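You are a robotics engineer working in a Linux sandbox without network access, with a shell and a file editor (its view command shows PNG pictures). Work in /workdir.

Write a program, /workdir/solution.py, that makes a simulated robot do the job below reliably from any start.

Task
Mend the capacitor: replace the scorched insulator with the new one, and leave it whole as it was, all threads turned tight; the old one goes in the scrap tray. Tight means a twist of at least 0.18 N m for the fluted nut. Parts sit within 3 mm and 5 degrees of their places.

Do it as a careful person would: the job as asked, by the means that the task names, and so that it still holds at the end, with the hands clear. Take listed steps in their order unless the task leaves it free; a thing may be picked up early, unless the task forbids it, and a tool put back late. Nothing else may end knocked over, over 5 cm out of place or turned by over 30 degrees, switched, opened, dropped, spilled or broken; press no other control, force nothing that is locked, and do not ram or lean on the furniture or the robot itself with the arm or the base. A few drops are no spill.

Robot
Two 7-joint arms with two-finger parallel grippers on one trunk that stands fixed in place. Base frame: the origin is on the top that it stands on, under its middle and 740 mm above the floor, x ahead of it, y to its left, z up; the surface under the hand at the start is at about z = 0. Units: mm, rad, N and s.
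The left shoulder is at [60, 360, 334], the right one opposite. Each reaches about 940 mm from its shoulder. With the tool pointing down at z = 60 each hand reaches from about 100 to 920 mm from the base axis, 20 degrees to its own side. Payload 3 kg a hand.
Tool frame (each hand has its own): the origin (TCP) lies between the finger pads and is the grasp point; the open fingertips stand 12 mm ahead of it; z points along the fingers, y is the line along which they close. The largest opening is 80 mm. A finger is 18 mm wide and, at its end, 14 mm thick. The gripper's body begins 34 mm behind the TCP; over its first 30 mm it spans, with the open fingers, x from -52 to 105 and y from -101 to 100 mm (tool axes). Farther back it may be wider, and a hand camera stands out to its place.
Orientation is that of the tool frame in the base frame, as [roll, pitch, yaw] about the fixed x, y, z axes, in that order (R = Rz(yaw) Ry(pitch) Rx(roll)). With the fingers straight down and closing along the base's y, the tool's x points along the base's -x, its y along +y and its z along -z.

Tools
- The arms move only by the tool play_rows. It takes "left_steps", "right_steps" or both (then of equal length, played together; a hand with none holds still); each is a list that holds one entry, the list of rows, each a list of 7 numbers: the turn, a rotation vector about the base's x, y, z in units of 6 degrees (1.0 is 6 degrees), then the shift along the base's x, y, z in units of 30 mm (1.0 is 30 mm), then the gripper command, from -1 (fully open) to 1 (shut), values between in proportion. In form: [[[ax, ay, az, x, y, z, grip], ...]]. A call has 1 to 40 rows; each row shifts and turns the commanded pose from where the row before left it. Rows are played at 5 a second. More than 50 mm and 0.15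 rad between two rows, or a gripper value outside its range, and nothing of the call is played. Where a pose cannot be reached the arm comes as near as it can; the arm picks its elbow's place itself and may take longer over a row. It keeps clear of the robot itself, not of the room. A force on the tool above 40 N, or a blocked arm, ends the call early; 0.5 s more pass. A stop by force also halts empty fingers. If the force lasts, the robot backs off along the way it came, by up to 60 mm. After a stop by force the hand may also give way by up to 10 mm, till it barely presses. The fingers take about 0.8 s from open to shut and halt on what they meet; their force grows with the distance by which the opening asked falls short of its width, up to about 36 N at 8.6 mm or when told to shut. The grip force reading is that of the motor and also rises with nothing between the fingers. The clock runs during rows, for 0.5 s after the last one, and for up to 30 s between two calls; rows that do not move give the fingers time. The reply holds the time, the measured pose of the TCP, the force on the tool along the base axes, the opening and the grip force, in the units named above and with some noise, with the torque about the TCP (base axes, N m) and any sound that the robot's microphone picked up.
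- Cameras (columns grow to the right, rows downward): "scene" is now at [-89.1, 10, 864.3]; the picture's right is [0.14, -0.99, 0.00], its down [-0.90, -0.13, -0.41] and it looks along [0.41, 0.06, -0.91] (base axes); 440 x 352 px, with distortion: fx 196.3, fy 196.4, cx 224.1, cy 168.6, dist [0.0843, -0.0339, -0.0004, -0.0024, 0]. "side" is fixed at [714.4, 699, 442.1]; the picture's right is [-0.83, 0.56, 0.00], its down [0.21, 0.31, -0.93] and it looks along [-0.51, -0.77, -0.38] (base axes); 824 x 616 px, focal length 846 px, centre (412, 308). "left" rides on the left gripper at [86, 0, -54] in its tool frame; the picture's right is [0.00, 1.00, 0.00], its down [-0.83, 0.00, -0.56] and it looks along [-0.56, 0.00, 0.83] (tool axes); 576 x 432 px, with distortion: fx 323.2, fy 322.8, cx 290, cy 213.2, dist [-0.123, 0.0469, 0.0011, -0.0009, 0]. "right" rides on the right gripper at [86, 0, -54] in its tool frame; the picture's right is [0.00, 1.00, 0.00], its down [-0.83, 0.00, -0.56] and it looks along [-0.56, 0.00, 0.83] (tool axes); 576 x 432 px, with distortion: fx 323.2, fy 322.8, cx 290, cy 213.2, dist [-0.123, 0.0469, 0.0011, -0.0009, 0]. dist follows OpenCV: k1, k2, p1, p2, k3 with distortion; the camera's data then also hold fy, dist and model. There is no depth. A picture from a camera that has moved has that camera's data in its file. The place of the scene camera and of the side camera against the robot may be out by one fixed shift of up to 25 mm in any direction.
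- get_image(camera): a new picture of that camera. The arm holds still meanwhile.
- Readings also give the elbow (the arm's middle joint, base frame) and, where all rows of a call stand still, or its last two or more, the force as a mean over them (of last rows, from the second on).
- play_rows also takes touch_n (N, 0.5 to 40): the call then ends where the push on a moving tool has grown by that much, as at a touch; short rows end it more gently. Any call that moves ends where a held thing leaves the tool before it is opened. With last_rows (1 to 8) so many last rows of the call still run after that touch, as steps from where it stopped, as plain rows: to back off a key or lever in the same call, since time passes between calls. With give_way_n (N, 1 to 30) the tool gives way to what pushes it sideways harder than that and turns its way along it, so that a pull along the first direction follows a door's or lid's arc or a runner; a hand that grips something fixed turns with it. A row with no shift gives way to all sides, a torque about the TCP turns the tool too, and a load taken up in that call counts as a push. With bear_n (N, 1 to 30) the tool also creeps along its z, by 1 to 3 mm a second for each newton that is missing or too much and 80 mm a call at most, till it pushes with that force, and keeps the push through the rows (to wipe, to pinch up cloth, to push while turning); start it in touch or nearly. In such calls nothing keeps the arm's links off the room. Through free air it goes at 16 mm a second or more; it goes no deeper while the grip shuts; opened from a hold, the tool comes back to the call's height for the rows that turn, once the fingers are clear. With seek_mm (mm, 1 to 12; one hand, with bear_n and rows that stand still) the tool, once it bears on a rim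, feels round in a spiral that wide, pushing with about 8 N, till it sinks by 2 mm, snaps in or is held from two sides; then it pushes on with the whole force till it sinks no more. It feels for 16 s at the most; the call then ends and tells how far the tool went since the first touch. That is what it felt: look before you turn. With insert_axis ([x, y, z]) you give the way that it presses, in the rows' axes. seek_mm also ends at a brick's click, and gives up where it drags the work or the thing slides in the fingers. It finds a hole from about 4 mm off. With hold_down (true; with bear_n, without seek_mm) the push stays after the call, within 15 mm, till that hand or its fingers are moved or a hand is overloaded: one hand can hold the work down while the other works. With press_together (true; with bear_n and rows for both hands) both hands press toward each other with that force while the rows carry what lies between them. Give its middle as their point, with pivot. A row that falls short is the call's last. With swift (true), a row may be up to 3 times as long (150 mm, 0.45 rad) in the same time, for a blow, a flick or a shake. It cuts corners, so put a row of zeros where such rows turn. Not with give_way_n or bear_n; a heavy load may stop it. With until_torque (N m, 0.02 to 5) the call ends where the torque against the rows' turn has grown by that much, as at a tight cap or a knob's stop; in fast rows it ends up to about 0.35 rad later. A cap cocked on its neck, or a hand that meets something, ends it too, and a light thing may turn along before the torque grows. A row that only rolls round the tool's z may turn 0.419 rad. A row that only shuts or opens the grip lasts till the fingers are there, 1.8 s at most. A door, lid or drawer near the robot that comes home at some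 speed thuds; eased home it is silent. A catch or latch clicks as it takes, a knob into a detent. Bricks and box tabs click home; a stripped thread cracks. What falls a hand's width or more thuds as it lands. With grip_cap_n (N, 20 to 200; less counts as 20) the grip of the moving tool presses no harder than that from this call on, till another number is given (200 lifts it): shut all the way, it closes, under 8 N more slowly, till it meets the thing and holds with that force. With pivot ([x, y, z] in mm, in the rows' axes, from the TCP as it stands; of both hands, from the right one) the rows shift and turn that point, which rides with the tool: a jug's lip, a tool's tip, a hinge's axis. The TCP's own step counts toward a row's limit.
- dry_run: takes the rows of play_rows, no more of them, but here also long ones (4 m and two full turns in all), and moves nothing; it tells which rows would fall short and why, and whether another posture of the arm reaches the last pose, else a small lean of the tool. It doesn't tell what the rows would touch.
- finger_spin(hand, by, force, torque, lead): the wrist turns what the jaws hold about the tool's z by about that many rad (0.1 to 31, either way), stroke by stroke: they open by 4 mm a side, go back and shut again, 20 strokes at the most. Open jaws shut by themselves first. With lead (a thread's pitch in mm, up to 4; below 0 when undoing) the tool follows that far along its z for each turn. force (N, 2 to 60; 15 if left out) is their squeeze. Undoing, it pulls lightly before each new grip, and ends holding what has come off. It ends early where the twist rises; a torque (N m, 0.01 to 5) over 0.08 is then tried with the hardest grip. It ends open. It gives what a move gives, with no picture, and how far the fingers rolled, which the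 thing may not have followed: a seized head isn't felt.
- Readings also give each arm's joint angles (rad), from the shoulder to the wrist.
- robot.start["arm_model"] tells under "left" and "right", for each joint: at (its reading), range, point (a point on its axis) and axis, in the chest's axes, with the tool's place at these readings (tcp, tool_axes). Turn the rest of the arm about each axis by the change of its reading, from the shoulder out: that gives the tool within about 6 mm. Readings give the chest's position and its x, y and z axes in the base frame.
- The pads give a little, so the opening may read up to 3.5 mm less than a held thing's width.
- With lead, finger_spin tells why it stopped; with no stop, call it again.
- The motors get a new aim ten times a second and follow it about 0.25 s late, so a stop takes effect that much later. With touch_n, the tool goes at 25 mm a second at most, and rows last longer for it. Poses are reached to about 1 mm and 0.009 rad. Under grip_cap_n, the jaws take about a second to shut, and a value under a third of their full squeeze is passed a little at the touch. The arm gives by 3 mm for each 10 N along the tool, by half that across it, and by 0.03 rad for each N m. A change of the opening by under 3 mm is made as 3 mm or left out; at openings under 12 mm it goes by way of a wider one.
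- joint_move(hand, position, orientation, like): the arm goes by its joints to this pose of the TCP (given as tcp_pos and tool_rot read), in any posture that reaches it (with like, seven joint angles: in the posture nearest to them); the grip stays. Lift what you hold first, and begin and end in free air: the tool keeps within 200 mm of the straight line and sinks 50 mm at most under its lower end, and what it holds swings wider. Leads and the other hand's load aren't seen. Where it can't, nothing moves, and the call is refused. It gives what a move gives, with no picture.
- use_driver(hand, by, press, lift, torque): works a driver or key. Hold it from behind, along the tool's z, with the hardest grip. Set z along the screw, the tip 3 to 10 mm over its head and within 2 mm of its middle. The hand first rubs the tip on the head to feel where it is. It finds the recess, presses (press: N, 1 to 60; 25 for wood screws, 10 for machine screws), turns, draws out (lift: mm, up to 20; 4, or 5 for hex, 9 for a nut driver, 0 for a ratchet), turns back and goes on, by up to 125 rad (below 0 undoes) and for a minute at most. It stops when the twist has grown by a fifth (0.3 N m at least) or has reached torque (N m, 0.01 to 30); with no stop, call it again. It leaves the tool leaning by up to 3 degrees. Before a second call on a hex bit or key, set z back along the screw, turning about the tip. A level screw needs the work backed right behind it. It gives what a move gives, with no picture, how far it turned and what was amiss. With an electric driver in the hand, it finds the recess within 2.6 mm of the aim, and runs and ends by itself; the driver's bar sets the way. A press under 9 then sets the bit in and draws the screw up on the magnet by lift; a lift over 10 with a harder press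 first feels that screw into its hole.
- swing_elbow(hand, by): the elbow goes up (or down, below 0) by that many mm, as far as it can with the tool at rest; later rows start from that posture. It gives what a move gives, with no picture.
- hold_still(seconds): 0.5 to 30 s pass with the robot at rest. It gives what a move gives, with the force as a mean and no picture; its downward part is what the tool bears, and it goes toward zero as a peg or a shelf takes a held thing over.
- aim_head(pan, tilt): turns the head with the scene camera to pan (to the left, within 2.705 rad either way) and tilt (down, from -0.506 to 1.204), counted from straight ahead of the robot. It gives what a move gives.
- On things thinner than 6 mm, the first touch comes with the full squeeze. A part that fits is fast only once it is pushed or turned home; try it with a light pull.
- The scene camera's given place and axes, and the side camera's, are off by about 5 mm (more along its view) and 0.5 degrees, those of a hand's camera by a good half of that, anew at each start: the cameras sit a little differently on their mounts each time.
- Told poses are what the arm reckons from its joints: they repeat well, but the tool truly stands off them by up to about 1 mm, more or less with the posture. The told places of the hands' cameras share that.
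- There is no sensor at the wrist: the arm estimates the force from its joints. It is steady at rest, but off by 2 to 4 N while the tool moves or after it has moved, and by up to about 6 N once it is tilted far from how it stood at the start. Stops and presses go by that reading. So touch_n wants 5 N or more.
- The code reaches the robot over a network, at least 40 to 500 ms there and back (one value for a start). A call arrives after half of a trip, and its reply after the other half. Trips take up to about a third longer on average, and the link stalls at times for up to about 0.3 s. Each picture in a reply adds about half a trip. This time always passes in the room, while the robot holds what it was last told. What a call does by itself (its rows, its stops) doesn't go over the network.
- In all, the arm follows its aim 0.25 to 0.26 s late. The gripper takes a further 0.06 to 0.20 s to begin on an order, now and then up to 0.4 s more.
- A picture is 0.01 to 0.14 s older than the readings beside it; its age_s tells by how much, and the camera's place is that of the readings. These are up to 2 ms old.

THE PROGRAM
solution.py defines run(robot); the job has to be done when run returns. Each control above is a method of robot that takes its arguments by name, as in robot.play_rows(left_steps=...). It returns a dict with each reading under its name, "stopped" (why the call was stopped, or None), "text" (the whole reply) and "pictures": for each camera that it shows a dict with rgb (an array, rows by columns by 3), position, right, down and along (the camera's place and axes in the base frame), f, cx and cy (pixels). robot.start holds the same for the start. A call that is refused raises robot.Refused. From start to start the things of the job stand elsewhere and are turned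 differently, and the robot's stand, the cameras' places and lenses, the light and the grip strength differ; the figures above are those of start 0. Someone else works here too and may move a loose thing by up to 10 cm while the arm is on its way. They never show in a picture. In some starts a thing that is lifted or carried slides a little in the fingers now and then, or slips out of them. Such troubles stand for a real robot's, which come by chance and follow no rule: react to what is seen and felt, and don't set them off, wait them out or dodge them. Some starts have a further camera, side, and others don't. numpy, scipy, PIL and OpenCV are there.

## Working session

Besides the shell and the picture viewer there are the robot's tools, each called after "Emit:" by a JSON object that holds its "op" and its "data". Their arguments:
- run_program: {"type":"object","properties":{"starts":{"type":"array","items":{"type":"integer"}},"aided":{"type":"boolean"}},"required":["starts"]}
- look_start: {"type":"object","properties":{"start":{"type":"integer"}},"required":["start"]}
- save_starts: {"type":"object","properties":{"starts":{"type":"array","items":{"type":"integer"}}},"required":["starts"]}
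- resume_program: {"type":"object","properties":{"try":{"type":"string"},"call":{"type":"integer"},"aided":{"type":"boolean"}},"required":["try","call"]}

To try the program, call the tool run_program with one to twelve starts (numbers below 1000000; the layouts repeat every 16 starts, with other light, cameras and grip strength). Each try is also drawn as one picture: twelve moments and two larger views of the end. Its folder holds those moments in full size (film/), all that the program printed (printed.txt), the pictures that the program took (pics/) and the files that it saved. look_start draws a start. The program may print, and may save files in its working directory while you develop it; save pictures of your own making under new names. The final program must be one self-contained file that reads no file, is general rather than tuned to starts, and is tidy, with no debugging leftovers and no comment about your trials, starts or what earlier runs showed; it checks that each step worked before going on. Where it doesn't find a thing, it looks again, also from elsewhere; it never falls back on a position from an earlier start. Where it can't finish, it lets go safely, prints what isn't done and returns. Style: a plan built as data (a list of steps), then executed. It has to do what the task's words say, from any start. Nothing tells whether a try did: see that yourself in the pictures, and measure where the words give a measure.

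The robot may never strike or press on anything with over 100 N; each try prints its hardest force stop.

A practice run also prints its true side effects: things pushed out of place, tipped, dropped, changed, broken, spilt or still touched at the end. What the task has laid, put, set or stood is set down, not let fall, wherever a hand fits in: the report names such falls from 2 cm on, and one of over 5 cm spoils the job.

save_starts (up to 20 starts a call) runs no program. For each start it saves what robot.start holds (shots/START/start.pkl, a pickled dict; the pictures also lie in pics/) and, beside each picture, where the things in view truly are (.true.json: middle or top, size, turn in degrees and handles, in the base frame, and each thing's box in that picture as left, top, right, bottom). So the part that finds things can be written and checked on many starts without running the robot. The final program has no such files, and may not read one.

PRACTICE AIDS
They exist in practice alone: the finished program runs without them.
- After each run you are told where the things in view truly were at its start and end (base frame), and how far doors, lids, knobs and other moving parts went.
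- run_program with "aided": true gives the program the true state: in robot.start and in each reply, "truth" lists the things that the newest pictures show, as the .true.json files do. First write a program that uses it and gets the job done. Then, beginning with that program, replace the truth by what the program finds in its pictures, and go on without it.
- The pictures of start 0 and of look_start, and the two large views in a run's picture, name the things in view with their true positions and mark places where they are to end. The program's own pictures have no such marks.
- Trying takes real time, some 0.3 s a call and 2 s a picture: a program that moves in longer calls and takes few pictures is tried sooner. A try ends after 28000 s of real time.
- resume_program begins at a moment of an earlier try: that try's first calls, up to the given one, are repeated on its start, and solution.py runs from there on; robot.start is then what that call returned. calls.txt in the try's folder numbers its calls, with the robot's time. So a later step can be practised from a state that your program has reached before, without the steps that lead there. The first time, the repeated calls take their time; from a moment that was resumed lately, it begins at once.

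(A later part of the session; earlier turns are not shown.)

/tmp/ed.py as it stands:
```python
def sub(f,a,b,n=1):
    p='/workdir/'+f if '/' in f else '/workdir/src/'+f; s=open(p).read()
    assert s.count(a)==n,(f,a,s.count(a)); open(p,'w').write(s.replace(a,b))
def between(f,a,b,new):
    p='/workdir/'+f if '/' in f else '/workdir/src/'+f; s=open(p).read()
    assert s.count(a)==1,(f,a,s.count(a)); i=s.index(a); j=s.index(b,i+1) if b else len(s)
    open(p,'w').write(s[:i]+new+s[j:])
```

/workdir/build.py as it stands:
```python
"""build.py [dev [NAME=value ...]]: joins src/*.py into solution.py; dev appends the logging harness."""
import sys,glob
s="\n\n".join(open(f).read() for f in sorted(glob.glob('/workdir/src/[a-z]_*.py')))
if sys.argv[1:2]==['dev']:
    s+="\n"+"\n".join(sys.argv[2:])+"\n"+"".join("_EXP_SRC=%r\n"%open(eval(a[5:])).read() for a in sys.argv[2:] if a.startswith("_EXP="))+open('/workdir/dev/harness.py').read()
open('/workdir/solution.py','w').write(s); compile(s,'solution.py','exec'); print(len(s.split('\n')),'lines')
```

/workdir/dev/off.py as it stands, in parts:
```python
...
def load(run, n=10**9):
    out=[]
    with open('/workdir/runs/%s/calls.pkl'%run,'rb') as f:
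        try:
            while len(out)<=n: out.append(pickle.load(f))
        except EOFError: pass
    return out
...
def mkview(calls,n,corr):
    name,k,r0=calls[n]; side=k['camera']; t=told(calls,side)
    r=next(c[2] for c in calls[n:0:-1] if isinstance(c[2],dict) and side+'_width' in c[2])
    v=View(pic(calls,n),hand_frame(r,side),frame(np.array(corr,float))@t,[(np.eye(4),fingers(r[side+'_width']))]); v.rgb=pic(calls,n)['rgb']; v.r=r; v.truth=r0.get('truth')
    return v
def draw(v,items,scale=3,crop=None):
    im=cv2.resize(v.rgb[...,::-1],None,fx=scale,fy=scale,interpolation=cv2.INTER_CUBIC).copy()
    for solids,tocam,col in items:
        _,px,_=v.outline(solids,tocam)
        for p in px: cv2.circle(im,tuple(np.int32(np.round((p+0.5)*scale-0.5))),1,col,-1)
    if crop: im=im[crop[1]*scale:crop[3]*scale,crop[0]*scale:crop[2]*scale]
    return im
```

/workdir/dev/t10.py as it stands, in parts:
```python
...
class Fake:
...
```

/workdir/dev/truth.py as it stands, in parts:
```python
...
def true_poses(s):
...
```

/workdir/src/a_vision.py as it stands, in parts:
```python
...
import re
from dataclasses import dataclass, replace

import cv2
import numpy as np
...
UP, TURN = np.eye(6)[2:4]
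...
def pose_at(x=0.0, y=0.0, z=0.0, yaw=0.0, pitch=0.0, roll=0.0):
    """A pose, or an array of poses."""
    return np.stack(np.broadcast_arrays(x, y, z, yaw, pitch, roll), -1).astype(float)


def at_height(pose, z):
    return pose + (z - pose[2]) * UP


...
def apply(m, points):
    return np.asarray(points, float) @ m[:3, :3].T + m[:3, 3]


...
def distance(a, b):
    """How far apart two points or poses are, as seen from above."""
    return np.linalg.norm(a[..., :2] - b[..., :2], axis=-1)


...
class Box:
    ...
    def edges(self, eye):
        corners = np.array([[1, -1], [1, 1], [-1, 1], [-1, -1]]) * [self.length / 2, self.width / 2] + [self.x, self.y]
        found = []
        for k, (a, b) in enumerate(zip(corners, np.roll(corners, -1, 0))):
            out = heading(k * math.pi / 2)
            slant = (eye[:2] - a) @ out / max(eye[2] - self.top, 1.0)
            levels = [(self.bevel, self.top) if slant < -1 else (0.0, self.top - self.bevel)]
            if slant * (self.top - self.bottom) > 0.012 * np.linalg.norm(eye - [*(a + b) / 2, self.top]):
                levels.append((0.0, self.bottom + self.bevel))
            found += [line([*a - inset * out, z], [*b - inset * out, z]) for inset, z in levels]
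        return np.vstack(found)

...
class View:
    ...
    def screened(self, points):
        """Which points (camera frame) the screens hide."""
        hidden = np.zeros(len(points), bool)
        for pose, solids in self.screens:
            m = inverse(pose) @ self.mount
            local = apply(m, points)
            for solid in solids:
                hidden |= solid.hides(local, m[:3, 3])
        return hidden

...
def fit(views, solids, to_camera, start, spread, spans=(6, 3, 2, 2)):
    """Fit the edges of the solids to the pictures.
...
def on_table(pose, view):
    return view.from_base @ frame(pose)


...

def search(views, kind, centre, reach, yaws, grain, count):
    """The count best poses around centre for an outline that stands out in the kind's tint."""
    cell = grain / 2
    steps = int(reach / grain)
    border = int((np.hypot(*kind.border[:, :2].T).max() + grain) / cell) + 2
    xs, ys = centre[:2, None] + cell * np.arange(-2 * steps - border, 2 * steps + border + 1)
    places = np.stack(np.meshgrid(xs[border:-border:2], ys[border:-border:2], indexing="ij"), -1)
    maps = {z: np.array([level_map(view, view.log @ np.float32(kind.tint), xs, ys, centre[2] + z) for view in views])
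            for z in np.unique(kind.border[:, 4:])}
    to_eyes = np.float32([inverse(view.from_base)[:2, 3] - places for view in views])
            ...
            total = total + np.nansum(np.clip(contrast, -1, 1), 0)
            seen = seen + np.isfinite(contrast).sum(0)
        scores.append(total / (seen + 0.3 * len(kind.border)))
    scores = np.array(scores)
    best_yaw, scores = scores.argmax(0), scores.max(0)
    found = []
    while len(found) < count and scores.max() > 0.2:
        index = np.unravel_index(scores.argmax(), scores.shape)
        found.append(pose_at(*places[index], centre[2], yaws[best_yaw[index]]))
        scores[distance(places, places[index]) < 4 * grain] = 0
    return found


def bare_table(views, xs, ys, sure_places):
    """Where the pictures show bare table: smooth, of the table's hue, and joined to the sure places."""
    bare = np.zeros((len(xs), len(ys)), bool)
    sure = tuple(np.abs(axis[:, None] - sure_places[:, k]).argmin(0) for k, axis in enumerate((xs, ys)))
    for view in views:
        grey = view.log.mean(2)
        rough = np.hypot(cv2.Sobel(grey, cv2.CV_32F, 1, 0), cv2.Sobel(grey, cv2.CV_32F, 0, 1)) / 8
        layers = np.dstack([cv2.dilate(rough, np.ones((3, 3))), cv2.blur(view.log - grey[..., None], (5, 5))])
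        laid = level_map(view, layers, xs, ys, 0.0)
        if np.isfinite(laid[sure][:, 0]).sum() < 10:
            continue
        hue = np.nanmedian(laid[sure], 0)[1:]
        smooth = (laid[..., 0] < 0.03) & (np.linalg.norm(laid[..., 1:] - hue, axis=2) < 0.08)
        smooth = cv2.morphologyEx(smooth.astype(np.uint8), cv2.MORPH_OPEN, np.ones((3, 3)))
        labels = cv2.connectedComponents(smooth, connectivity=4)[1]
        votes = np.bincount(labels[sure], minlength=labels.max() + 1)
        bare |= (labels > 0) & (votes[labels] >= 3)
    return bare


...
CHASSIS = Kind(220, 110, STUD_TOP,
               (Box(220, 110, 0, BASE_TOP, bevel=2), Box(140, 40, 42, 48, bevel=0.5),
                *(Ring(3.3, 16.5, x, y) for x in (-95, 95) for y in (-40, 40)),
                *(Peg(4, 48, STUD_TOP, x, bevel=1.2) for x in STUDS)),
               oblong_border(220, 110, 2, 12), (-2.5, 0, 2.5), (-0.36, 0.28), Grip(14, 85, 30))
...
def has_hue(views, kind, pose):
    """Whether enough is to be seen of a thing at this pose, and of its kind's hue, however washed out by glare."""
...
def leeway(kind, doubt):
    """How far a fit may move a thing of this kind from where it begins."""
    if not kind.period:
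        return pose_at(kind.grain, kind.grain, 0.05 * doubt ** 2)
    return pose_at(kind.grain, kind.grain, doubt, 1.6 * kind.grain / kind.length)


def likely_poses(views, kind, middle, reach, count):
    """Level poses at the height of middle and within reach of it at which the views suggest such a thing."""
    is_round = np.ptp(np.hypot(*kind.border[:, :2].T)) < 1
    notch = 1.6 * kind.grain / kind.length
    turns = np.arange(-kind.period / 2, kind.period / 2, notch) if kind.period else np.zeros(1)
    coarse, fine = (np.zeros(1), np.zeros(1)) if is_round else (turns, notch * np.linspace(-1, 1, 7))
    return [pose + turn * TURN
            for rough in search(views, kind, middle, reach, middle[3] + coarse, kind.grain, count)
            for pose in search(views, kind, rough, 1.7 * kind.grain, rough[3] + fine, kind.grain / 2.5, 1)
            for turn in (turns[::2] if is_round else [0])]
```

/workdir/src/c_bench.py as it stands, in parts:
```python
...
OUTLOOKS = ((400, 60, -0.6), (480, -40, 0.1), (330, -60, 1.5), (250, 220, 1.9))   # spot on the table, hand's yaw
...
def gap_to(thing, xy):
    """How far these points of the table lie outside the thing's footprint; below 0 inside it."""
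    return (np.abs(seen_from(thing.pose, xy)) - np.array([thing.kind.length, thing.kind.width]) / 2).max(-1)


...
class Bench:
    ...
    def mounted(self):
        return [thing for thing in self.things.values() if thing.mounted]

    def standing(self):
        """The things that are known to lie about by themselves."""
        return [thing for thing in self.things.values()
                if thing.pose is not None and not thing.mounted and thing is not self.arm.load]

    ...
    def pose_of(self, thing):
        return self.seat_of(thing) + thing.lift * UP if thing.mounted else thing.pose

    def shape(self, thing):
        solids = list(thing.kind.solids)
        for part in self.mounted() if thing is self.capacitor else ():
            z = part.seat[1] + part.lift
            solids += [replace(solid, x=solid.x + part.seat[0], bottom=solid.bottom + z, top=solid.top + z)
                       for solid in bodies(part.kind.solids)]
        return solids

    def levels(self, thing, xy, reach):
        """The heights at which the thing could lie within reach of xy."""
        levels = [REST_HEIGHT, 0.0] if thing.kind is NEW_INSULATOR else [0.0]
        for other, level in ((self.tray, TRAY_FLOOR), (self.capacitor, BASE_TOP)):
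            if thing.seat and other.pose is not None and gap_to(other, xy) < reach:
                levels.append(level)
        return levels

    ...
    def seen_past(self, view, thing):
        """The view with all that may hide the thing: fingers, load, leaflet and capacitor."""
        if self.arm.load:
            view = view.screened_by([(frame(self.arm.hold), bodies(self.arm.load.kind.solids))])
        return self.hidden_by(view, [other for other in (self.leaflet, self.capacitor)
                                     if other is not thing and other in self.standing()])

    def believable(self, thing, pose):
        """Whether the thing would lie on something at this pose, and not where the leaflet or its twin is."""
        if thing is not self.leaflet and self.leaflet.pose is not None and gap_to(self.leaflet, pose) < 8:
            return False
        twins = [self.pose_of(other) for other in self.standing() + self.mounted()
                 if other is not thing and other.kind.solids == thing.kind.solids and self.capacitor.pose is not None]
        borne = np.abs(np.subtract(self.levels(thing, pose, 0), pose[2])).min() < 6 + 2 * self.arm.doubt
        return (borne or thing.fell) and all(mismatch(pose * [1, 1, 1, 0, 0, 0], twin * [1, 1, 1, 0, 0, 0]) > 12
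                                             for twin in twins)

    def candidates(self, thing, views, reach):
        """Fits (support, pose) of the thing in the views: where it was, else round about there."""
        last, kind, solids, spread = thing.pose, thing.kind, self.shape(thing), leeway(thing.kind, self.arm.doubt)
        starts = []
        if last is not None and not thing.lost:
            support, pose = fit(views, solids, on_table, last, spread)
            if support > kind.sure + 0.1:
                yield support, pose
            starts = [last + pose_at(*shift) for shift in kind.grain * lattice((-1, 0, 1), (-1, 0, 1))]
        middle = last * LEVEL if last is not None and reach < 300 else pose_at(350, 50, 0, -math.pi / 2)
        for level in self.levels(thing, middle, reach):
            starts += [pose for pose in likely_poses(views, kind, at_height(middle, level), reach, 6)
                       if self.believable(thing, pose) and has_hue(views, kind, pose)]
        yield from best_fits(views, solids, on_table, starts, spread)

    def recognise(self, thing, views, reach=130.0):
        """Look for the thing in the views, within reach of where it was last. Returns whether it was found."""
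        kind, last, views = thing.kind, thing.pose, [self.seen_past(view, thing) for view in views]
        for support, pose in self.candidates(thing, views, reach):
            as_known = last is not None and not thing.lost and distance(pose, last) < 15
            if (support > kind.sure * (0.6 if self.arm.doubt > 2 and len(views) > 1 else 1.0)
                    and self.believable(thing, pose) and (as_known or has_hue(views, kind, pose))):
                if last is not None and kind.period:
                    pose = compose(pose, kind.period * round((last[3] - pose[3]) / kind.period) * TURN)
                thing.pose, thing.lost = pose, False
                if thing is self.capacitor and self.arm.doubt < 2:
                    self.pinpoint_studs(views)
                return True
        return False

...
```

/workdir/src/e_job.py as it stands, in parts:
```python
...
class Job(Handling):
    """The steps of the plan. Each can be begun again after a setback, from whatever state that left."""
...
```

```bash
cd /workdir; cat dev/off.py; cat dev/truth.py | head -40; ls runs/019_start7 runs/019_start7/pics | head -50; cat dev/ed.py
```

```text
"""Offline helpers: load a run's calls and the current sources."""
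import pickle, cv2, numpy as np, glob, sys
for _f in sorted(glob.glob('/workdir/src/[a-z]_*.py')): exec(compile(open(_f).read(), _f, 'exec'))
def load(run, n=10**9):
    out=[]
    with open('/workdir/runs/%s/calls.pkl'%run,'rb') as f:
        try:
            while len(out)<=n: out.append(pickle.load(f))
        except EOFError: pass
    return out
def pic(calls,n):
    name,k,r=calls[n]; c=k['camera']; p=r['pictures'][c]
    return dict(p,rgb=cv2.imdecode(p['rgb'],1))
def told(calls,side='right'):
    s=calls[0]; return inverse(hand_frame(s,side))@camera_frame(s['pictures'][side])
def mkview(calls,n,corr):
    name,k,r0=calls[n]; side=k['camera']; t=told(calls,side)
    r=next(c[2] for c in calls[n:0:-1] if isinstance(c[2],dict) and side+'_width' in c[2])
    v=View(pic(calls,n),hand_frame(r,side),frame(np.array(corr,float))@t,[(np.eye(4),fingers(r[side+'_width']))]); v.rgb=pic(calls,n)['rgb']; v.r=r; v.truth=r0.get('truth')
    return v
def draw(v,items,scale=3,crop=None):
    im=cv2.resize(v.rgb[...,::-1],None,fx=scale,fy=scale,interpolation=cv2.INTER_CUBIC).copy()
    for solids,tocam,col in items:
        _,px,_=v.outline(solids,tocam)
        for p in px: cv2.circle(im,tuple(np.int32(np.round((p+0.5)*scale-0.5))),1,col,-1)
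    if crop: im=im[crop[1]*scale:crop[3]*scale,crop[0]*scale:crop[2]*scale]
    return im
import json,glob,numpy as np,math
def truth(s):
    T={}
    for f in sorted(glob.glob(f'/workdir/shots/{s}/pics/*.true.json')):
        for t in json.load(open(f))['things']: T[(t['name'],tuple(t.get('centre',t.get('top',[0]))))]=t
    return list(T.values())
def true_poses(s):
    out={}
    for t in truth(s):
        n={'capacitor chassis':'capacitor'}.get(t['name'],t['name'])
        if n in ('capacitor','leaflet','scrap tray','new insulator'):
            c=t.get('centre',t.get('top')); z=c[2]-t['size'][2]/(2 if 'centre' in t else 1)
            out[n]=np.array([c[0],c[1],0 if abs(z)<3 else z,math.radians(t['yaw'])])
    return out
runs/019_start7:
calls.pkl
calls.txt
film.png
log.txt
printed.txt
solution.py
def sub(f,a,b,n=1):
    p='/workdir/'+f if '/' in f else '/workdir/src/'+f; s=open(p).read()
    assert s.count(a)==n,(f,a,s.count(a)); open(p,'w').write(s.replace(a,b))
def between(f,a,b,new):
    p='/workdir/'+f if '/' in f else '/workdir/src/'+f; s=open(p).read()
    assert s.count(a)==1,(f,a,s.count(a)); i=s.index(a); j=s.index(b,i+1) if b else len(s)
    open(p,'w').write(s[:i]+new+s[j:])ls: cannot access 'runs/019_start7/pics': No such file or directory
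```

```bash
cd /workdir; python3 build.py; time python3 dev/t10.py 019_start7 018_start7
```

```text
1742 lines
019_start7 8 not found: capacitor | lea 4.6/-4.9/-0 7s
019_start7 20 not found: capacitor | lea 5.9/-0.1/0 5s
019_start7 33 ok | lea 3.9/-5.0/0 cap 5.9/-3.6/-0 7s
019_start7 45 not found: capacitor | lea 5.6/-0.3/-0 7s
019_start7 57 ok | lea 3.1/-3.9/-0 cap 6.7/-3.2/-0 7s

real	0m33.820s
user	0m55.827s
sys	0m0.300s
```

```bash
cd /workdir; cat > dev/t11.py <<'EOF'
exec(open('/workdir/dev/t10.py').read().split("if __name__")[0])
run='019_start7'
calls=load(run,75); T=true_poses(7); print(T)
ns=[n for n in range(1,len(calls)) if calls[n][0]=='get_image' and mkview(calls,n,np.zeros(6)).hand[2,3]>390]
g=ns[:4]
job=Job(Fake(calls[0])); views=[mkview(calls,n,np.zeros(6)) for n in g]
job.recognise(job.leaflet,views,420)
cap=pose_at(*T['capacitor'])
vs=[job.seen_past(v,job.capacitor) for v in views]
ims=[draw(v,[(job.shape(job.capacitor),on_table(cap,v),(0,255,0))],scale=1) for v in vs]
cv2.imwrite('/workdir/pics/tmp.png',np.vstack([np.hstack(ims[:2]),np.hstack(ims[2:])]))
middle=pose_at(350,50,0,-math.pi/2)
lp=likely_poses(vs,CHASSIS,middle,420,6)
for p in lp: print(p,job.believable(job.capacitor,p),has_hue(vs,CHASSIS,p))
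print('true',job.believable(job.capacitor,cap),has_hue(vs,CHASSIS,cap), fit(vs,job.shape(job.capacitor),on_table,cap,leeway(CHASSIS,8)))
for s,p in job.candidates(job.capacitor,vs,420): print(s,p)
EOF
python3 dev/t11.py
```

```text
{'capacitor': array([173.  , 149.  ,   0.  ,  -1.36]), 'new insulator': array([ 344.  , -193.  ,   22.5 ,   -1.08]), 'leaflet': array([574.  , 105.  ,   0.  ,  -1.66]), 'scrap tray': array([359. ,  50. ,   0. ,  -1.5])}
[476.    34.4    0.    -1.53   0.     0.  ] False False
[473.6   62.     0.    -1.51   0.     0.  ] False False
[533.6  -11.2    0.    -3.04   0.     0.  ] False False
[524.   131.6    0.    -3.07   0.     0.  ] False False
[473.6  76.4   0.   -1.5   0.    0. ] False False
[530.   33.2   0.   -3.1   0.    0. ] False False
true True True (0.7047220626225971, array([170.28, 149.38, -12.73,  -1.36,   0.  ,   0.  ]))
```

View /workdir/pics/tmp.png

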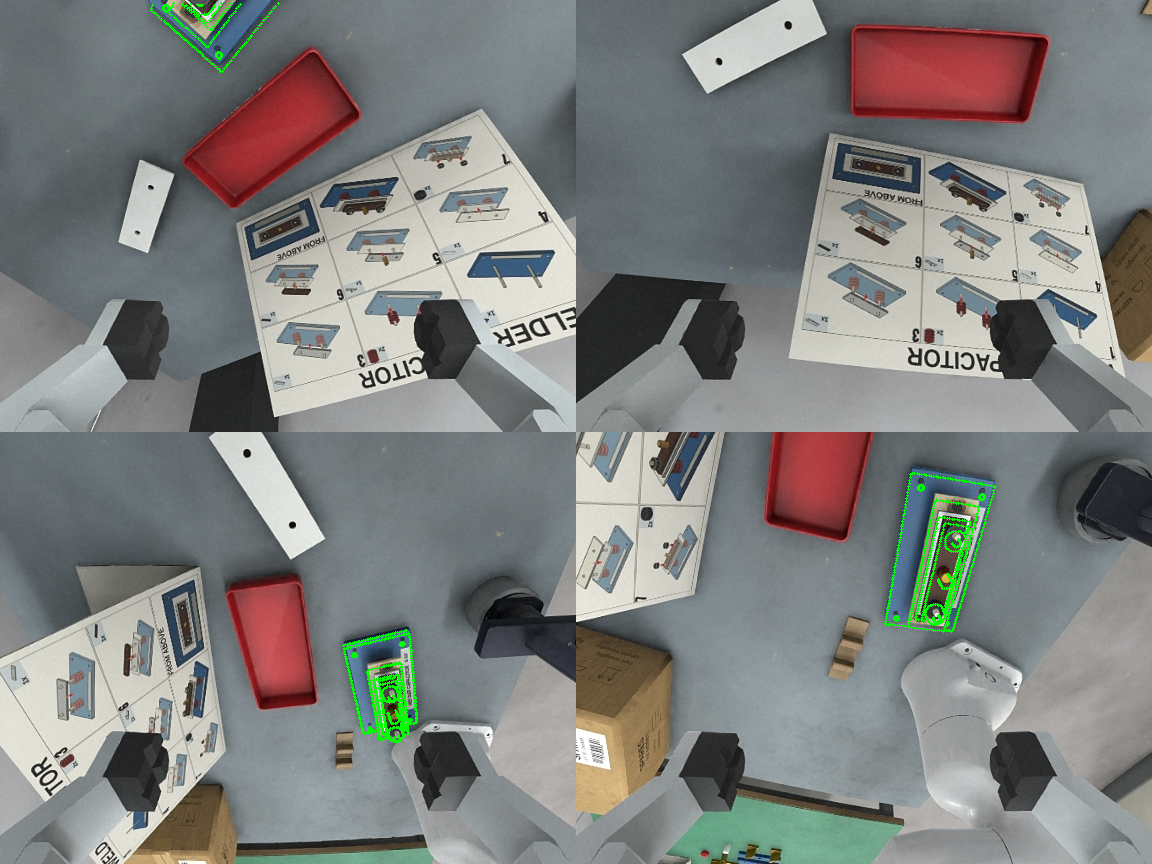

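```bash
cd /workdir; cat > dev/t12.py <<'EOF'
exec(open('/workdir/dev/t10.py').read().split("if __name__")[0])
import inspect
src=open('/workdir/src/a_vision.py').read()
i=src.index('def search('); j=src.index('def bare_table')
exec(src[i:j].replace("found.append(pose_at(*places[index], centre[2], yaws[best_yaw[index]]))","found.append(pose_at(*places[index], centre[2], yaws[best_yaw[index]])); print(found[-1][:4],scores.max())"))
run='019_start7'
calls=load(run,75); T=true_poses(7); print(T)
ns=[n for n in range(1,len(calls)) if calls[n][0]=='get_image' and mkview(calls,n,np.zeros(6)).hand[2,3]>390]
g=ns[:4]
job=Job(Fake(calls[0])); views=[mkview(calls,n,np.zeros(6)) for n in g]
job.recognise(job.leaflet,views,420)
vs=[job.seen_past(v,job.capacitor) for v in views]
middle=pose_at(350,50,0,-math.pi/2)
kind=CHASSIS
t0=time.time()
search(vs,kind,middle,420,middle[3]+np.arange(-kind.period/2,kind.period/2,1.6*kind.grain/kind.length),6,30)
print(time.time()-t0)
EOF
python3 dev/t12.py
```

```text
{'capacitor': array([173.  , 149.  ,   0.  ,  -1.36]), 'new insulator': array([ 344.  , -193.  ,   22.5 ,   -1.08]), 'leaflet': array([574.  , 105.  ,   0.  ,  -1.66]), 'scrap tray': array([359. ,  50. ,   0. ,  -1.5])}
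[575.   104.     0.    -1.66] 0.6629633247305493
[575.  140.    0.   -1.7] 0.4456190669208491
[638.   122.     0.    -1.59] 0.4374630781855896
[ 305.  -265.     0.    -4.2] 0.43131573755938307
[ -55.   -265.      0.     -2.14] 0.4278412494030628
[ 278.  -229.     0.    -4.3] 0.4258206292116355
[575.   100.4    0.    -1.67] 0.46337862627221904
[571.4  132.8    0.    -1.66] 0.27316778965818095
[634.4  125.6    0.    -1.59] 0.30750526831700253
[ 301.4  -265.      0.     -4.22] 0.3348065804744112
[ -47.8  -272.2     0.     -2.11] 0.3397354188856188
[ 278.   -229.      0.     -4.27] 0.316721042553028
[476.    32.     0.    -1.53] 0.5011420437939278
[476.    62.     0.    -1.48] 0.4888493913999746
[536.    -4.     0.    -3.01] 0.4729203757999828
[524.  134.    0.   -3.1] 0.4490368590395675
[476.    86.     0.    -1.48] 0.44357844290023857
[530.    38.     0.    -3.14] 0.4420680137135875
[536.  -28.    0.   -3.1] 0.43741286747039315
[530.    62.     0.    -0.04] 0.43181884228883677
[530.    86.     0.    -3.14] 0.4291313206224137
[170.   146.     0.    -1.35] 0.4285166707149772
[524.   158.     0.    -3.01] 0.41625465808054396
[530.   110.     0.    -3.14] 0.4084358048751365
[764.   458.     0.    -2.44] 0.3911943619067852
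[470.   128.     0.    -1.48] 0.3859545860761478
[236.   152.     0.    -1.48] 0.3821365338451458
[476.     8.     0.    -1.53] 0.378244527628724
[248.    26.     0.    -1.48] 0.3629530321415013
[740.   440.     0.    -2.44] 0.3505740045499401
[518.   182.     0.    -2.88] 0.34799874059021707
[632.   332.     0.    -1.48] 0.3414983877399624
[242.    74.     0.    -1.48] 0.3401953158992352
[242.    50.     0.    -1.53] 0.3383373505998366
[242.   104.     0.    -1.53] 0.3349942857886876
[188.    86.     0.    -3.01] 0.3347143732515493
[482.   -16.     0.    -1.48] 0.3265220370493275
[656.   332.     0.    -1.44] 0.3241655438445335
[512.   206.     0.    -2.75] 0.3135739698373213
[248.    -4.     0.    -1.53] 0.307938556859989
[728. 362.   0.  -1.] 0.3077601074078761
[608.   332.     0.    -1.48] 0.3066633267109621
1.007807970046997
```

View /workdir/pics/layouts.png

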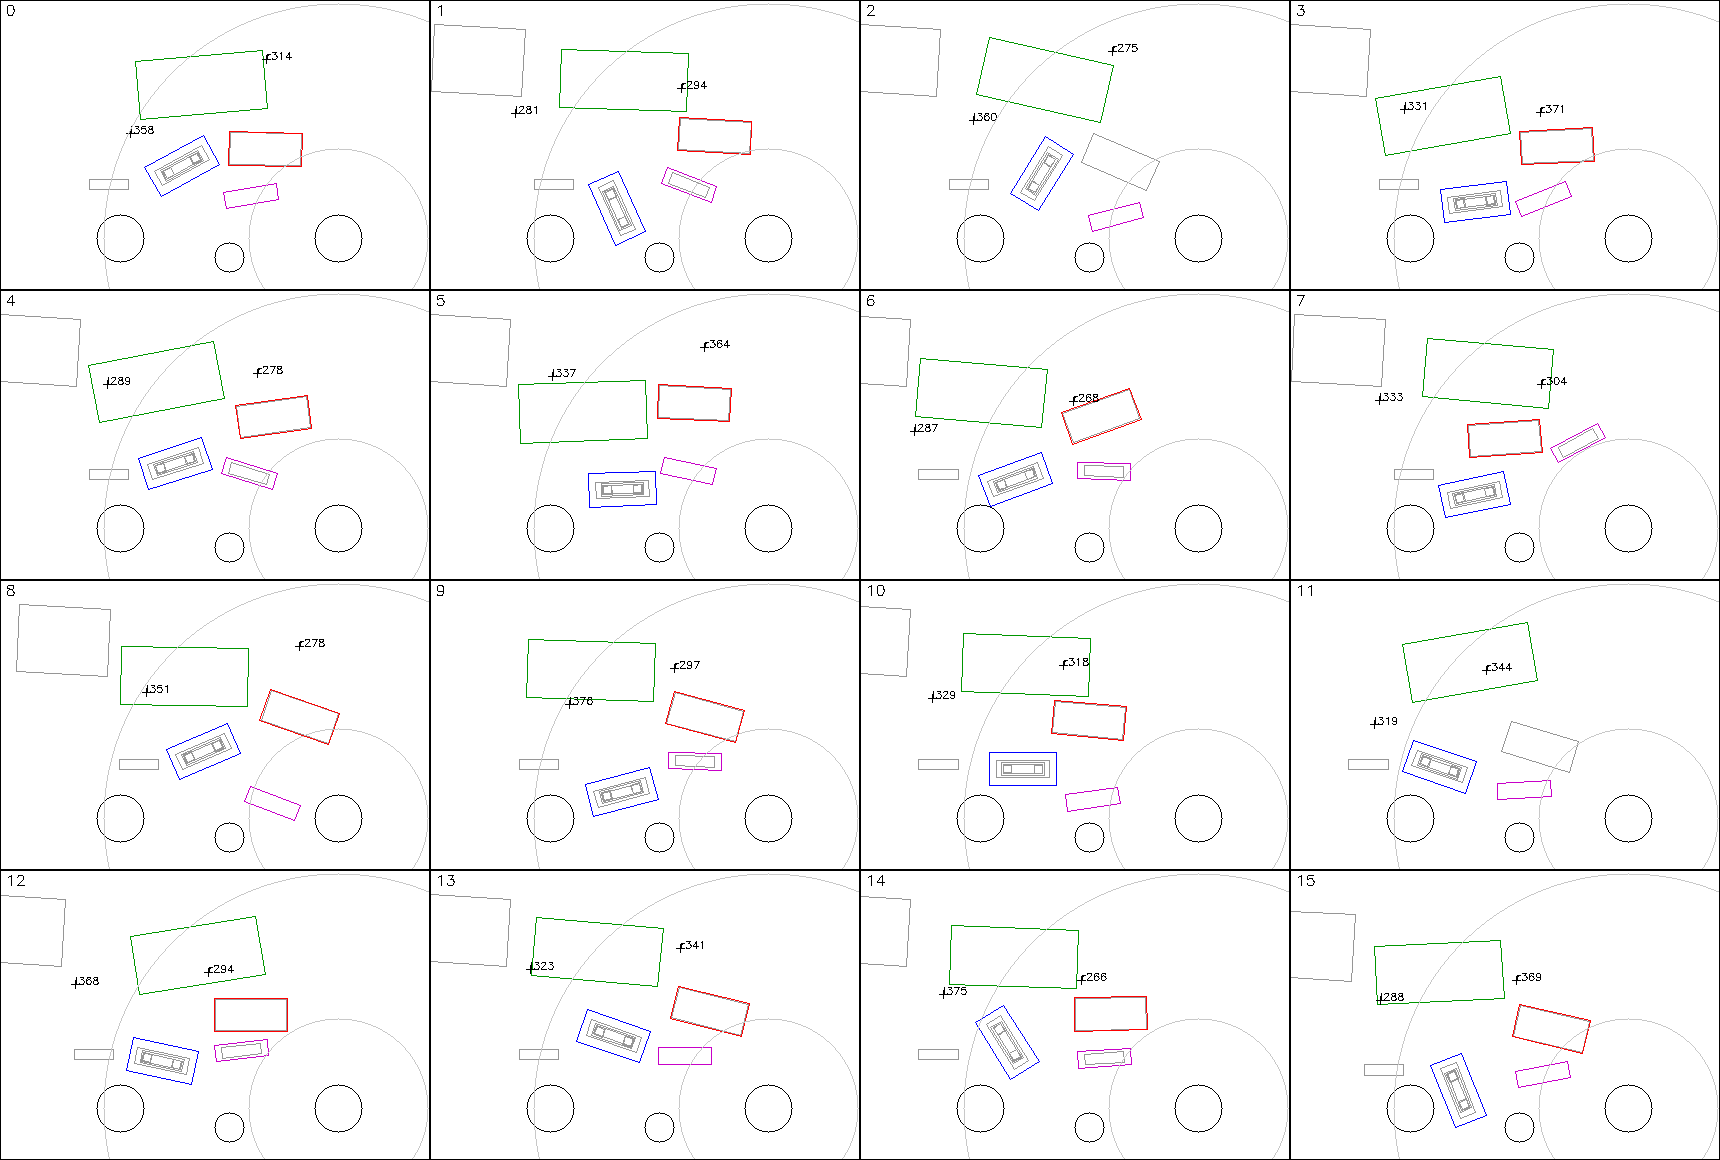

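```bash
cd /workdir; cat > /tmp/e.py <<'EOF'
exec(open('/workdir/dev/ed.py').read())
sub('a_vision.py','from dataclasses import dataclass, replace\n','from dataclasses import dataclass, replace\nfrom itertools import islice\n')
sub('a_vision.py','''def search(views, kind, centre, reach, yaws, grain, count):
    """The count best poses around centre for an outline that stands out in the kind's tint."""''','''def search(views, kind, centre, reach, yaws, grain):
    """The poses around centre, the best first, at which an outline stands out in the kind's tint."""''')
sub('a_vision.py','''    found = []
    while len(found) < count and scores.max() > 0.2:
        index = np.unravel_index(scores.argmax(), scores.shape)
        found.append(pose_at(*places[index], centre[2], yaws[best_yaw[index]]))
        scores[distance(places, places[index]) < 4 * grain] = 0
    return found
''','''    while scores.max() > 0.15:
        index = np.unravel_index(scores.argmax(), scores.shape)
        yield pose_at(*places[index], centre[2], yaws[best_yaw[index]])
        scores[distance(places, places[index]) < 4 * grain] = 0
''')
between('a_vision.py','def likely_poses(',None,'''def likely_poses(views, kind, middle, reach, allowed):
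    """Allowed level poses, at the height of middle and within reach of it, at which the views suggest such a thing."""
    is_round = np.ptp(np.hypot(*kind.border[:, :2].T)) < 1
    notch = 1.6 * kind.grain / kind.length
    turns = np.arange(-kind.period / 2, kind.period / 2, notch) if kind.period else np.zeros(1)
    coarse, fine = (np.zeros(1), np.zeros(1)) if is_round else (turns, notch * np.linspace(-1, 1, 7))
    rough = islice(filter(allowed, search(views, kind, middle, reach, middle[3] + coarse, kind.grain)), 25)
    poses = (next(search(views, kind, pose, 1.7 * kind.grain, pose[3] + fine, kind.grain / 2.5), pose)
             for pose in rough)
    return [pose + turn * TURN for pose in islice((pose for pose in poses if has_hue(views, kind, pose)), 5)
            for turn in (turns[::2] if is_round else [0])]
''')
sub('c_bench.py','''            starts += [pose for pose in likely_poses(views, kind, at_height(middle, level), reach, 6)
                       if self.believable(thing, pose) and has_hue(views, kind, pose)]
''','''            starts += likely_poses(views, kind, at_height(middle, level), reach, partial(self.believable, thing))
''')
sub('a_vision.py','from itertools import islice\n','from functools import partial\nfrom itertools import islice\n')
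EOF
python3 /tmp/e.py; python3 build.py; time python3 dev/t10.py
```

```text
1742 lines
016_start0 8 ok | lea 4.8/-0.2/-0 cap 3.8/-0.9/-0 21s
016_start0 35 ok | lea 6.0/-3.9/-0 cap 2.9/3.2/-0 14s
018_start15 8 ok | lea 3.0/-1.1/-0 cap 5.3/0.3/0 17s
018_start3 8 ok | lea 5.2/-1.0/1 cap 5.3/-3.3/0 12s
018_start3 35 ok | lea 1.8/1.0/0 cap 2.4/-1.5/-0 scr 1.2/-2.9/-0 new 1.4/-0.1/-0 32s
018_start3 47 ok | lea 2.0/1.0/0 cap 1.4/-1.9/0 scr 3.2/-2.0/-0 new 1.0/-0.4/-0 29s
018_start4 8 ok | lea 3.7/2.1/-0 cap 4.1/0.0/-0 12s
018_start4 35 ok | lea 3.5/1.9/-1 cap 4.1/-1.2/-1 scr 1.0/-2.3/-0 new 2.0/-3.7/-1 26s

018_start8 9 ok | lea 3.5/2.1/-0 cap 3.3/0.9/-1 14s
019_start1 8 ok | lea 2.7/1.6/-0 cap 1.3/0.1/0 20s
019_start1 35 ok | lea 1.1/2.4/0 cap 1.7/0.4/0 scr 2.4/-0.1/-0 new 0.7/-1.2/-0 34s
019_start10 8 ok | lea 6.4/4.3/-0 cap 3.5/-3.7/-0 21s
019_start10 36 ok | lea 4.4/1.5/1 cap 2.3/-1.1/0 scr 0.2/-1.9/0 new 3.4/0.0/-0 25s
019_start10 49 ok | lea 4.5/1.5/1 cap 3.7/-2.4/0 scr 0.8/-2.2/1 new 3.6/-0.7/1 32s
019_start11 8 ok | lea 2.2/-4.7/1 cap 2.5/-2.5/-1 14s
019_start11 40 ok | lea 0.9/1.6/0 cap 3.6/-1.0/-1 new 2.5/-1.5/0 25s
019_start12 8 ok | lea 3.2/-1.6/-1 cap 3.5/-4.5/-1 12s
019_start12 35 ok | lea 3.3/1.4/-1 cap 1.8/-2.4/-1 scr 1.0/-1.9/-0 new 0.4/-2.0/-1 38s
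019_start13 8 ok | lea 3.9/-0.3/0 cap 1.3/-4.8/-0 18s
019_start13 35 ok | lea 4.0/0.7/-0 cap 0.9/-5.9/-1 scr 1.3/-2.6/-1 new 257.9/-19.4/-20 29s
019_start13 47 ok | lea 3.8/1.1/-0 cap 0.7/-4.0/-1 scr 1.9/-2.1/-1 new 3.4/0.2/-1 28s
019_start15 8 ok | lea 4.2/-2.1/0 cap 5.7/0.5/0 14s
019_start15 35 ok | lea 1.2/2.2/1 cap 2.6/-0.5/1 scr 2.7/-0.9/-0 new 0.7/0.0/0 22s
019_start3 8 ok | lea 4.8/-0.8/1 cap 4.8/-3.6/0 18s
019_start3 35 ok | lea 1.9/1.9/0 cap 1.2/-1.0/0 scr 2.0/-1.8/0 new 1.2/0.4/-0 27s
019_start5 8 ok | lea 1.0/-0.2/0 cap 1.9/-3.9/-0 16s
019_start5 35 ok | lea 0.4/1.8/0 cap 1.7/-0.7/-0 scr 2.2/-3.2/1 new 1.0/-1.5/-0 27s
019_start6 8 ok | lea 0.8/-3.1/-0 cap 0.7/-6.2/0 15s
019_start6 37 ok | lea 1.4/2.5/-0 cap 1.4/-1.0/0 scr 1.4/-1.1/-0 new 0.5/-0.2/0 32s
019_start7 8 ok | lea 4.6/-4.9/-0 cap 5.6/-5.0/-0 17s
019_start7 20 ok | lea 5.9/-0.1/0 cap 4.7/-6.4/-0 14s
019_start7 33 ok | lea 3.9/-5.0/0 cap 5.9/-3.6/-0 13s
019_start7 45 ok | lea 5.6/-0.3/-0 cap 5.4/-4.5/-0 16s
019_start7 57 ok | lea 3.1/-3.9/-0 cap 6.7/-3.2/-0 16s
019_start8 9 ok | lea 3.7/2.8/-0 cap 2.4/1.2/-1 16s
019_start8 36 ok | lea 2.6/1.3/0 cap 0.4/0.3/-1 scr 2.7/-3.4/-0 new 3.5/-2.7/-1 23s
real	6m29.307s
user	12m44.178s
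sys	0m1.599s
```

```bash
cd /workdir; cat > dev/t11.py <<'EOF'
exec(open('/workdir/dev/t10.py').read().split("if __name__")[0])
import cProfile,pstats
run='019_start13'
calls=load(run,75); T=true_poses(13); print(T)
log=open(f'/workdir/runs/{run}/log.txt').read()
m=re.search(r'\n *(\d+) .*-> None [\d.]+\[([^\]]*)\].* cam ',log); corr=[float(v) for v in m.group(2).split()][-6:]
ns=[n for n in range(1,len(calls)) if calls[n][0]=='get_image' and mkview(calls,n,np.zeros(6)).hand[2,3]>390]
g=ns[4:8]
job=Job(Fake(calls[0])); views=[mkview(calls,n,corr) for n in g]; job.arm.doubt=1.0
job.recognise(job.leaflet,views,420)
job.recognise(job.capacitor,views,420)
job.recognise(job.tray,views,420)
th=job.things['new insulator']
vs=[job.seen_past(v,th) for v in views]
pr=cProfile.Profile(); pr.enable()
c=list(job.candidates(th,vs,420))
pr.disable(); pstats.Stats(pr).sort_stats('cumtime').print_stats(14)
for s,p in c: print(s,p,has_hue(vs,th.kind,p))
print(fit(vs,th.kind.solids,on_table,pose_at(*T['new insulator']),leeway(th.kind,1)))
ims=[draw(v,[(job.shape(th),on_table(c[0][1],v),(0,255,0))],scale=1) for v in vs]
cv2.imwrite('/workdir/pics/tmp.png',np.vstack([np.hstack(ims[:2]),np.hstack(ims[2:])]))
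EOF
python3 dev/t11.py | cut -c1-170
```

```text
{'capacitor': array([300. , 152. ,   0. ,  -1.9]), 'new insulator': array([235.  , -82.  ,  22.5 ,  -1.57]), 'leaflet': array([578.  , 207.  ,   0.  ,  -1.66]), 'scrap tr
         983820 function calls (981812 primitive calls) in 8.589 seconds

   Ordered by: cumulative time
   List reduced from 232 to 14 due to restriction <14>

   ncalls  tottime  percall  cumtime  percall filename:lineno(function)
        6    0.002    0.000    8.589    1.431 /workdir/src/c_bench.py:217(candidates)
        4    0.000    0.000    8.229    2.057 /workdir/src/a_vision.py:557(likely_poses)
       22    0.000    0.000    8.228    0.374 /workdir/src/a_vision.py:566(<genexpr>)
       43    0.002    0.000    8.129    0.189 /workdir/src/a_vision.py:564(<genexpr>)
      516    0.660    0.001    8.053    0.016 /workdir/src/a_vision.py:406(search)
      172    0.060    0.000    6.243    0.036 /workdir/src/a_vision.py:395(level_map)
      480    0.027    0.000    5.960    0.012 /workdir/src/a_vision.py:284(screened)
       39    0.000    0.000    5.034    0.129 {built-in method builtins.next}
    47927    4.258    0.000    4.258    0.000 {method 'reduce' of 'numpy.ufunc' objects}
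     4624    0.266    0.000    3.870    0.001 /workdir/src/a_vision.py:153(hides)
     2400    0.751    0.000    1.863    0.001 /workdir/src/a_vision.py:193(hides)
     6256    0.004    0.000    1.458    0.000 {method 'max' of 'numpy.ndarray' objects}
     4973    0.003    0.000    1.448    0.000 {method 'min' of 'numpy.ndarray' objects}


0.742524912458536 [269.45 140.82   2.69  -1.93   0.     0.  ] False
0.7012107541997805 [281.14 171.76   3.08  -1.92   0.     0.  ] True
0.6055468659165099 [232.54 -81.    21.22  -1.59   0.     0.  ] True
0.5336810516966483 [288.22 189.23  10.4   -1.93   0.     0.  ] True
0.42953513215916717 [281.84 171.67  10.7   -1.93   0.     0.  ] True
(0.5232501022647404, array([233.41, -80.97,  21.06,  -1.57,   0.  ,   0.  ]))
```

View /workdir/pics/tmp.png

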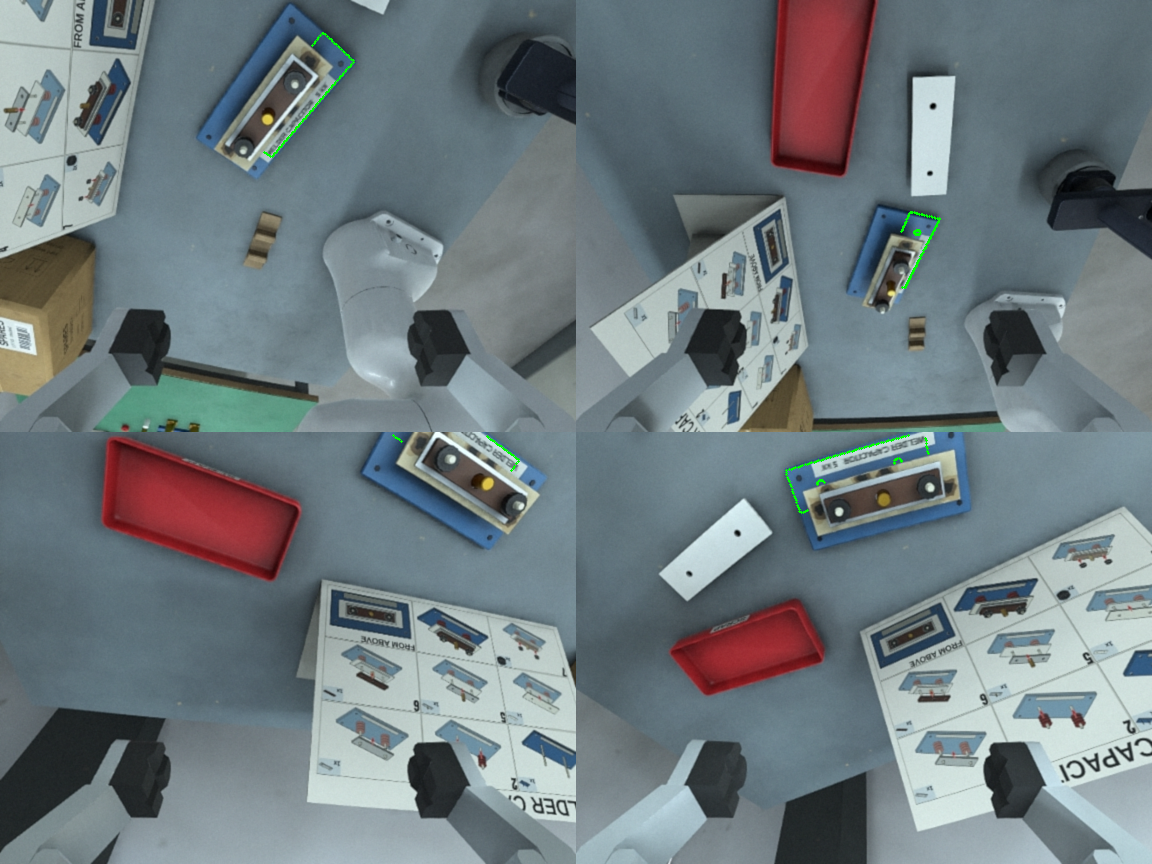

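```bash
cd /workdir; cat > /tmp/e.py <<'EOF'
exec(open('/workdir/dev/ed.py').read())
sub('a_vision.py','local = apply(m, points)\n            for solid in solids:','local = np.asfortranarray(apply(m, points))\n            for solid in solids:')
sub('c_bench.py','''            if thing.seat and other.pose is not None and gap_to(other, xy) < reach:''','''            if thing.seat and thing.pose is not None and gap_to(other, xy) < reach:''')
between('c_bench.py','    def believable(','    def candidates(','''    def believable(self, thing, pose):
        """Whether the thing would lie on something at this pose, and not where something else is."""
        for other in [self.leaflet] if thing.fell else [self.leaflet, self.capacitor]:
            if other is not thing and other.pose is not None and gap_to(other, pose) < 8 and thing is not self.leaflet:
                return False
        twins = [self.pose_of(other) for other in self.standing() + self.mounted()
                 if other is not thing and other.kind.solids == thing.kind.solids and self.capacitor.pose is not None]
        borne = np.abs(np.subtract(self.levels(thing, pose, 0), pose[2])).min() < 6 + 2 * self.arm.doubt
        return (borne or thing.fell) and all(np.linalg.norm(pose[:3] - twin[:3]) > 12 for twin in twins)

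''')
sub('c_bench.py','''            if (support > kind.sure * (0.6 if self.arm.doubt > 2 and len(views) > 1 else 1.0)''','''            if (support > kind.sure * (0.6 if len(views) == len(OUTLOOKS) else 1.0)''')
EOF
python3 /tmp/e.py; python3 build.py; time python3 dev/t10.py 019_start13 019_start7 019_start10 018_start3 019_start11 019_start12
```

```text
1742 lines
019_start13 8 ok | lea 3.9/-0.3/0 cap 1.3/-4.8/-0 8s
019_start13 35 ok | lea 4.0/0.7/-0 cap 0.9/-5.9/-1 scr 1.3/-2.6/-1 new 2.7/-1.3/-1 14s
019_start13 47 ok | lea 3.8/1.1/-0 cap 0.7/-4.0/-1 scr 1.9/-2.1/-1 new 3.4/0.2/-1 11s
019_start7 8 ok | lea 4.6/-4.9/-0 cap 5.6/-5.0/-0 9s
019_start7 20 ok | lea 5.9/-0.1/0 cap 4.7/-6.4/-0 8s
019_start7 33 ok | lea 3.9/-5.0/0 cap 5.9/-3.6/-0 8s
019_start7 45 ok | lea 5.6/-0.3/-0 cap 5.4/-4.5/-0 7s
019_start7 57 ok | lea 3.1/-3.9/-0 cap 6.7/-3.2/-0 10s
019_start10 8 ok | lea 6.4/4.3/-0 cap 3.5/-3.7/-0 12s
019_start10 36 ok | lea 4.4/1.5/1 cap 2.3/-1.1/0 scr 0.2/-1.9/0 new 3.4/0.0/-0 13s
019_start10 49 ok | lea 4.5/1.5/1 cap 3.7/-2.4/0 scr 0.8/-2.2/1 new 3.6/-0.7/1 13s
018_start3 8 ok | lea 5.2/-1.0/1 cap 5.3/-3.3/0 7s
018_start3 35 ok | lea 1.8/1.0/0 cap 2.4/-1.5/-0 scr 1.2/-2.9/-0 new 1.4/-0.1/-0 12s
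018_start3 47 ok | lea 2.0/1.0/0 cap 1.4/-1.9/0 scr 3.2/-2.0/-0 new 1.0/-0.4/-0 14s
019_start11 8 ok | lea 2.2/-4.7/1 cap 2.5/-2.5/-1 9s
019_start11 40 ok | lea 0.9/1.6/0 cap 3.6/-1.0/-1 new 2.5/-1.5/0 11s
019_start12 8 ok | lea 3.2/-1.6/-1 cap 3.5/-4.5/-1 10s
019_start12 35 ok | lea 3.3/1.4/-1 cap 1.8/-2.4/-1 scr 1.0/-1.9/-0 new 0.4/-2.0/-1 9s
real	1m35.375s
user	3m5.855s
sys	0m0.817s
```

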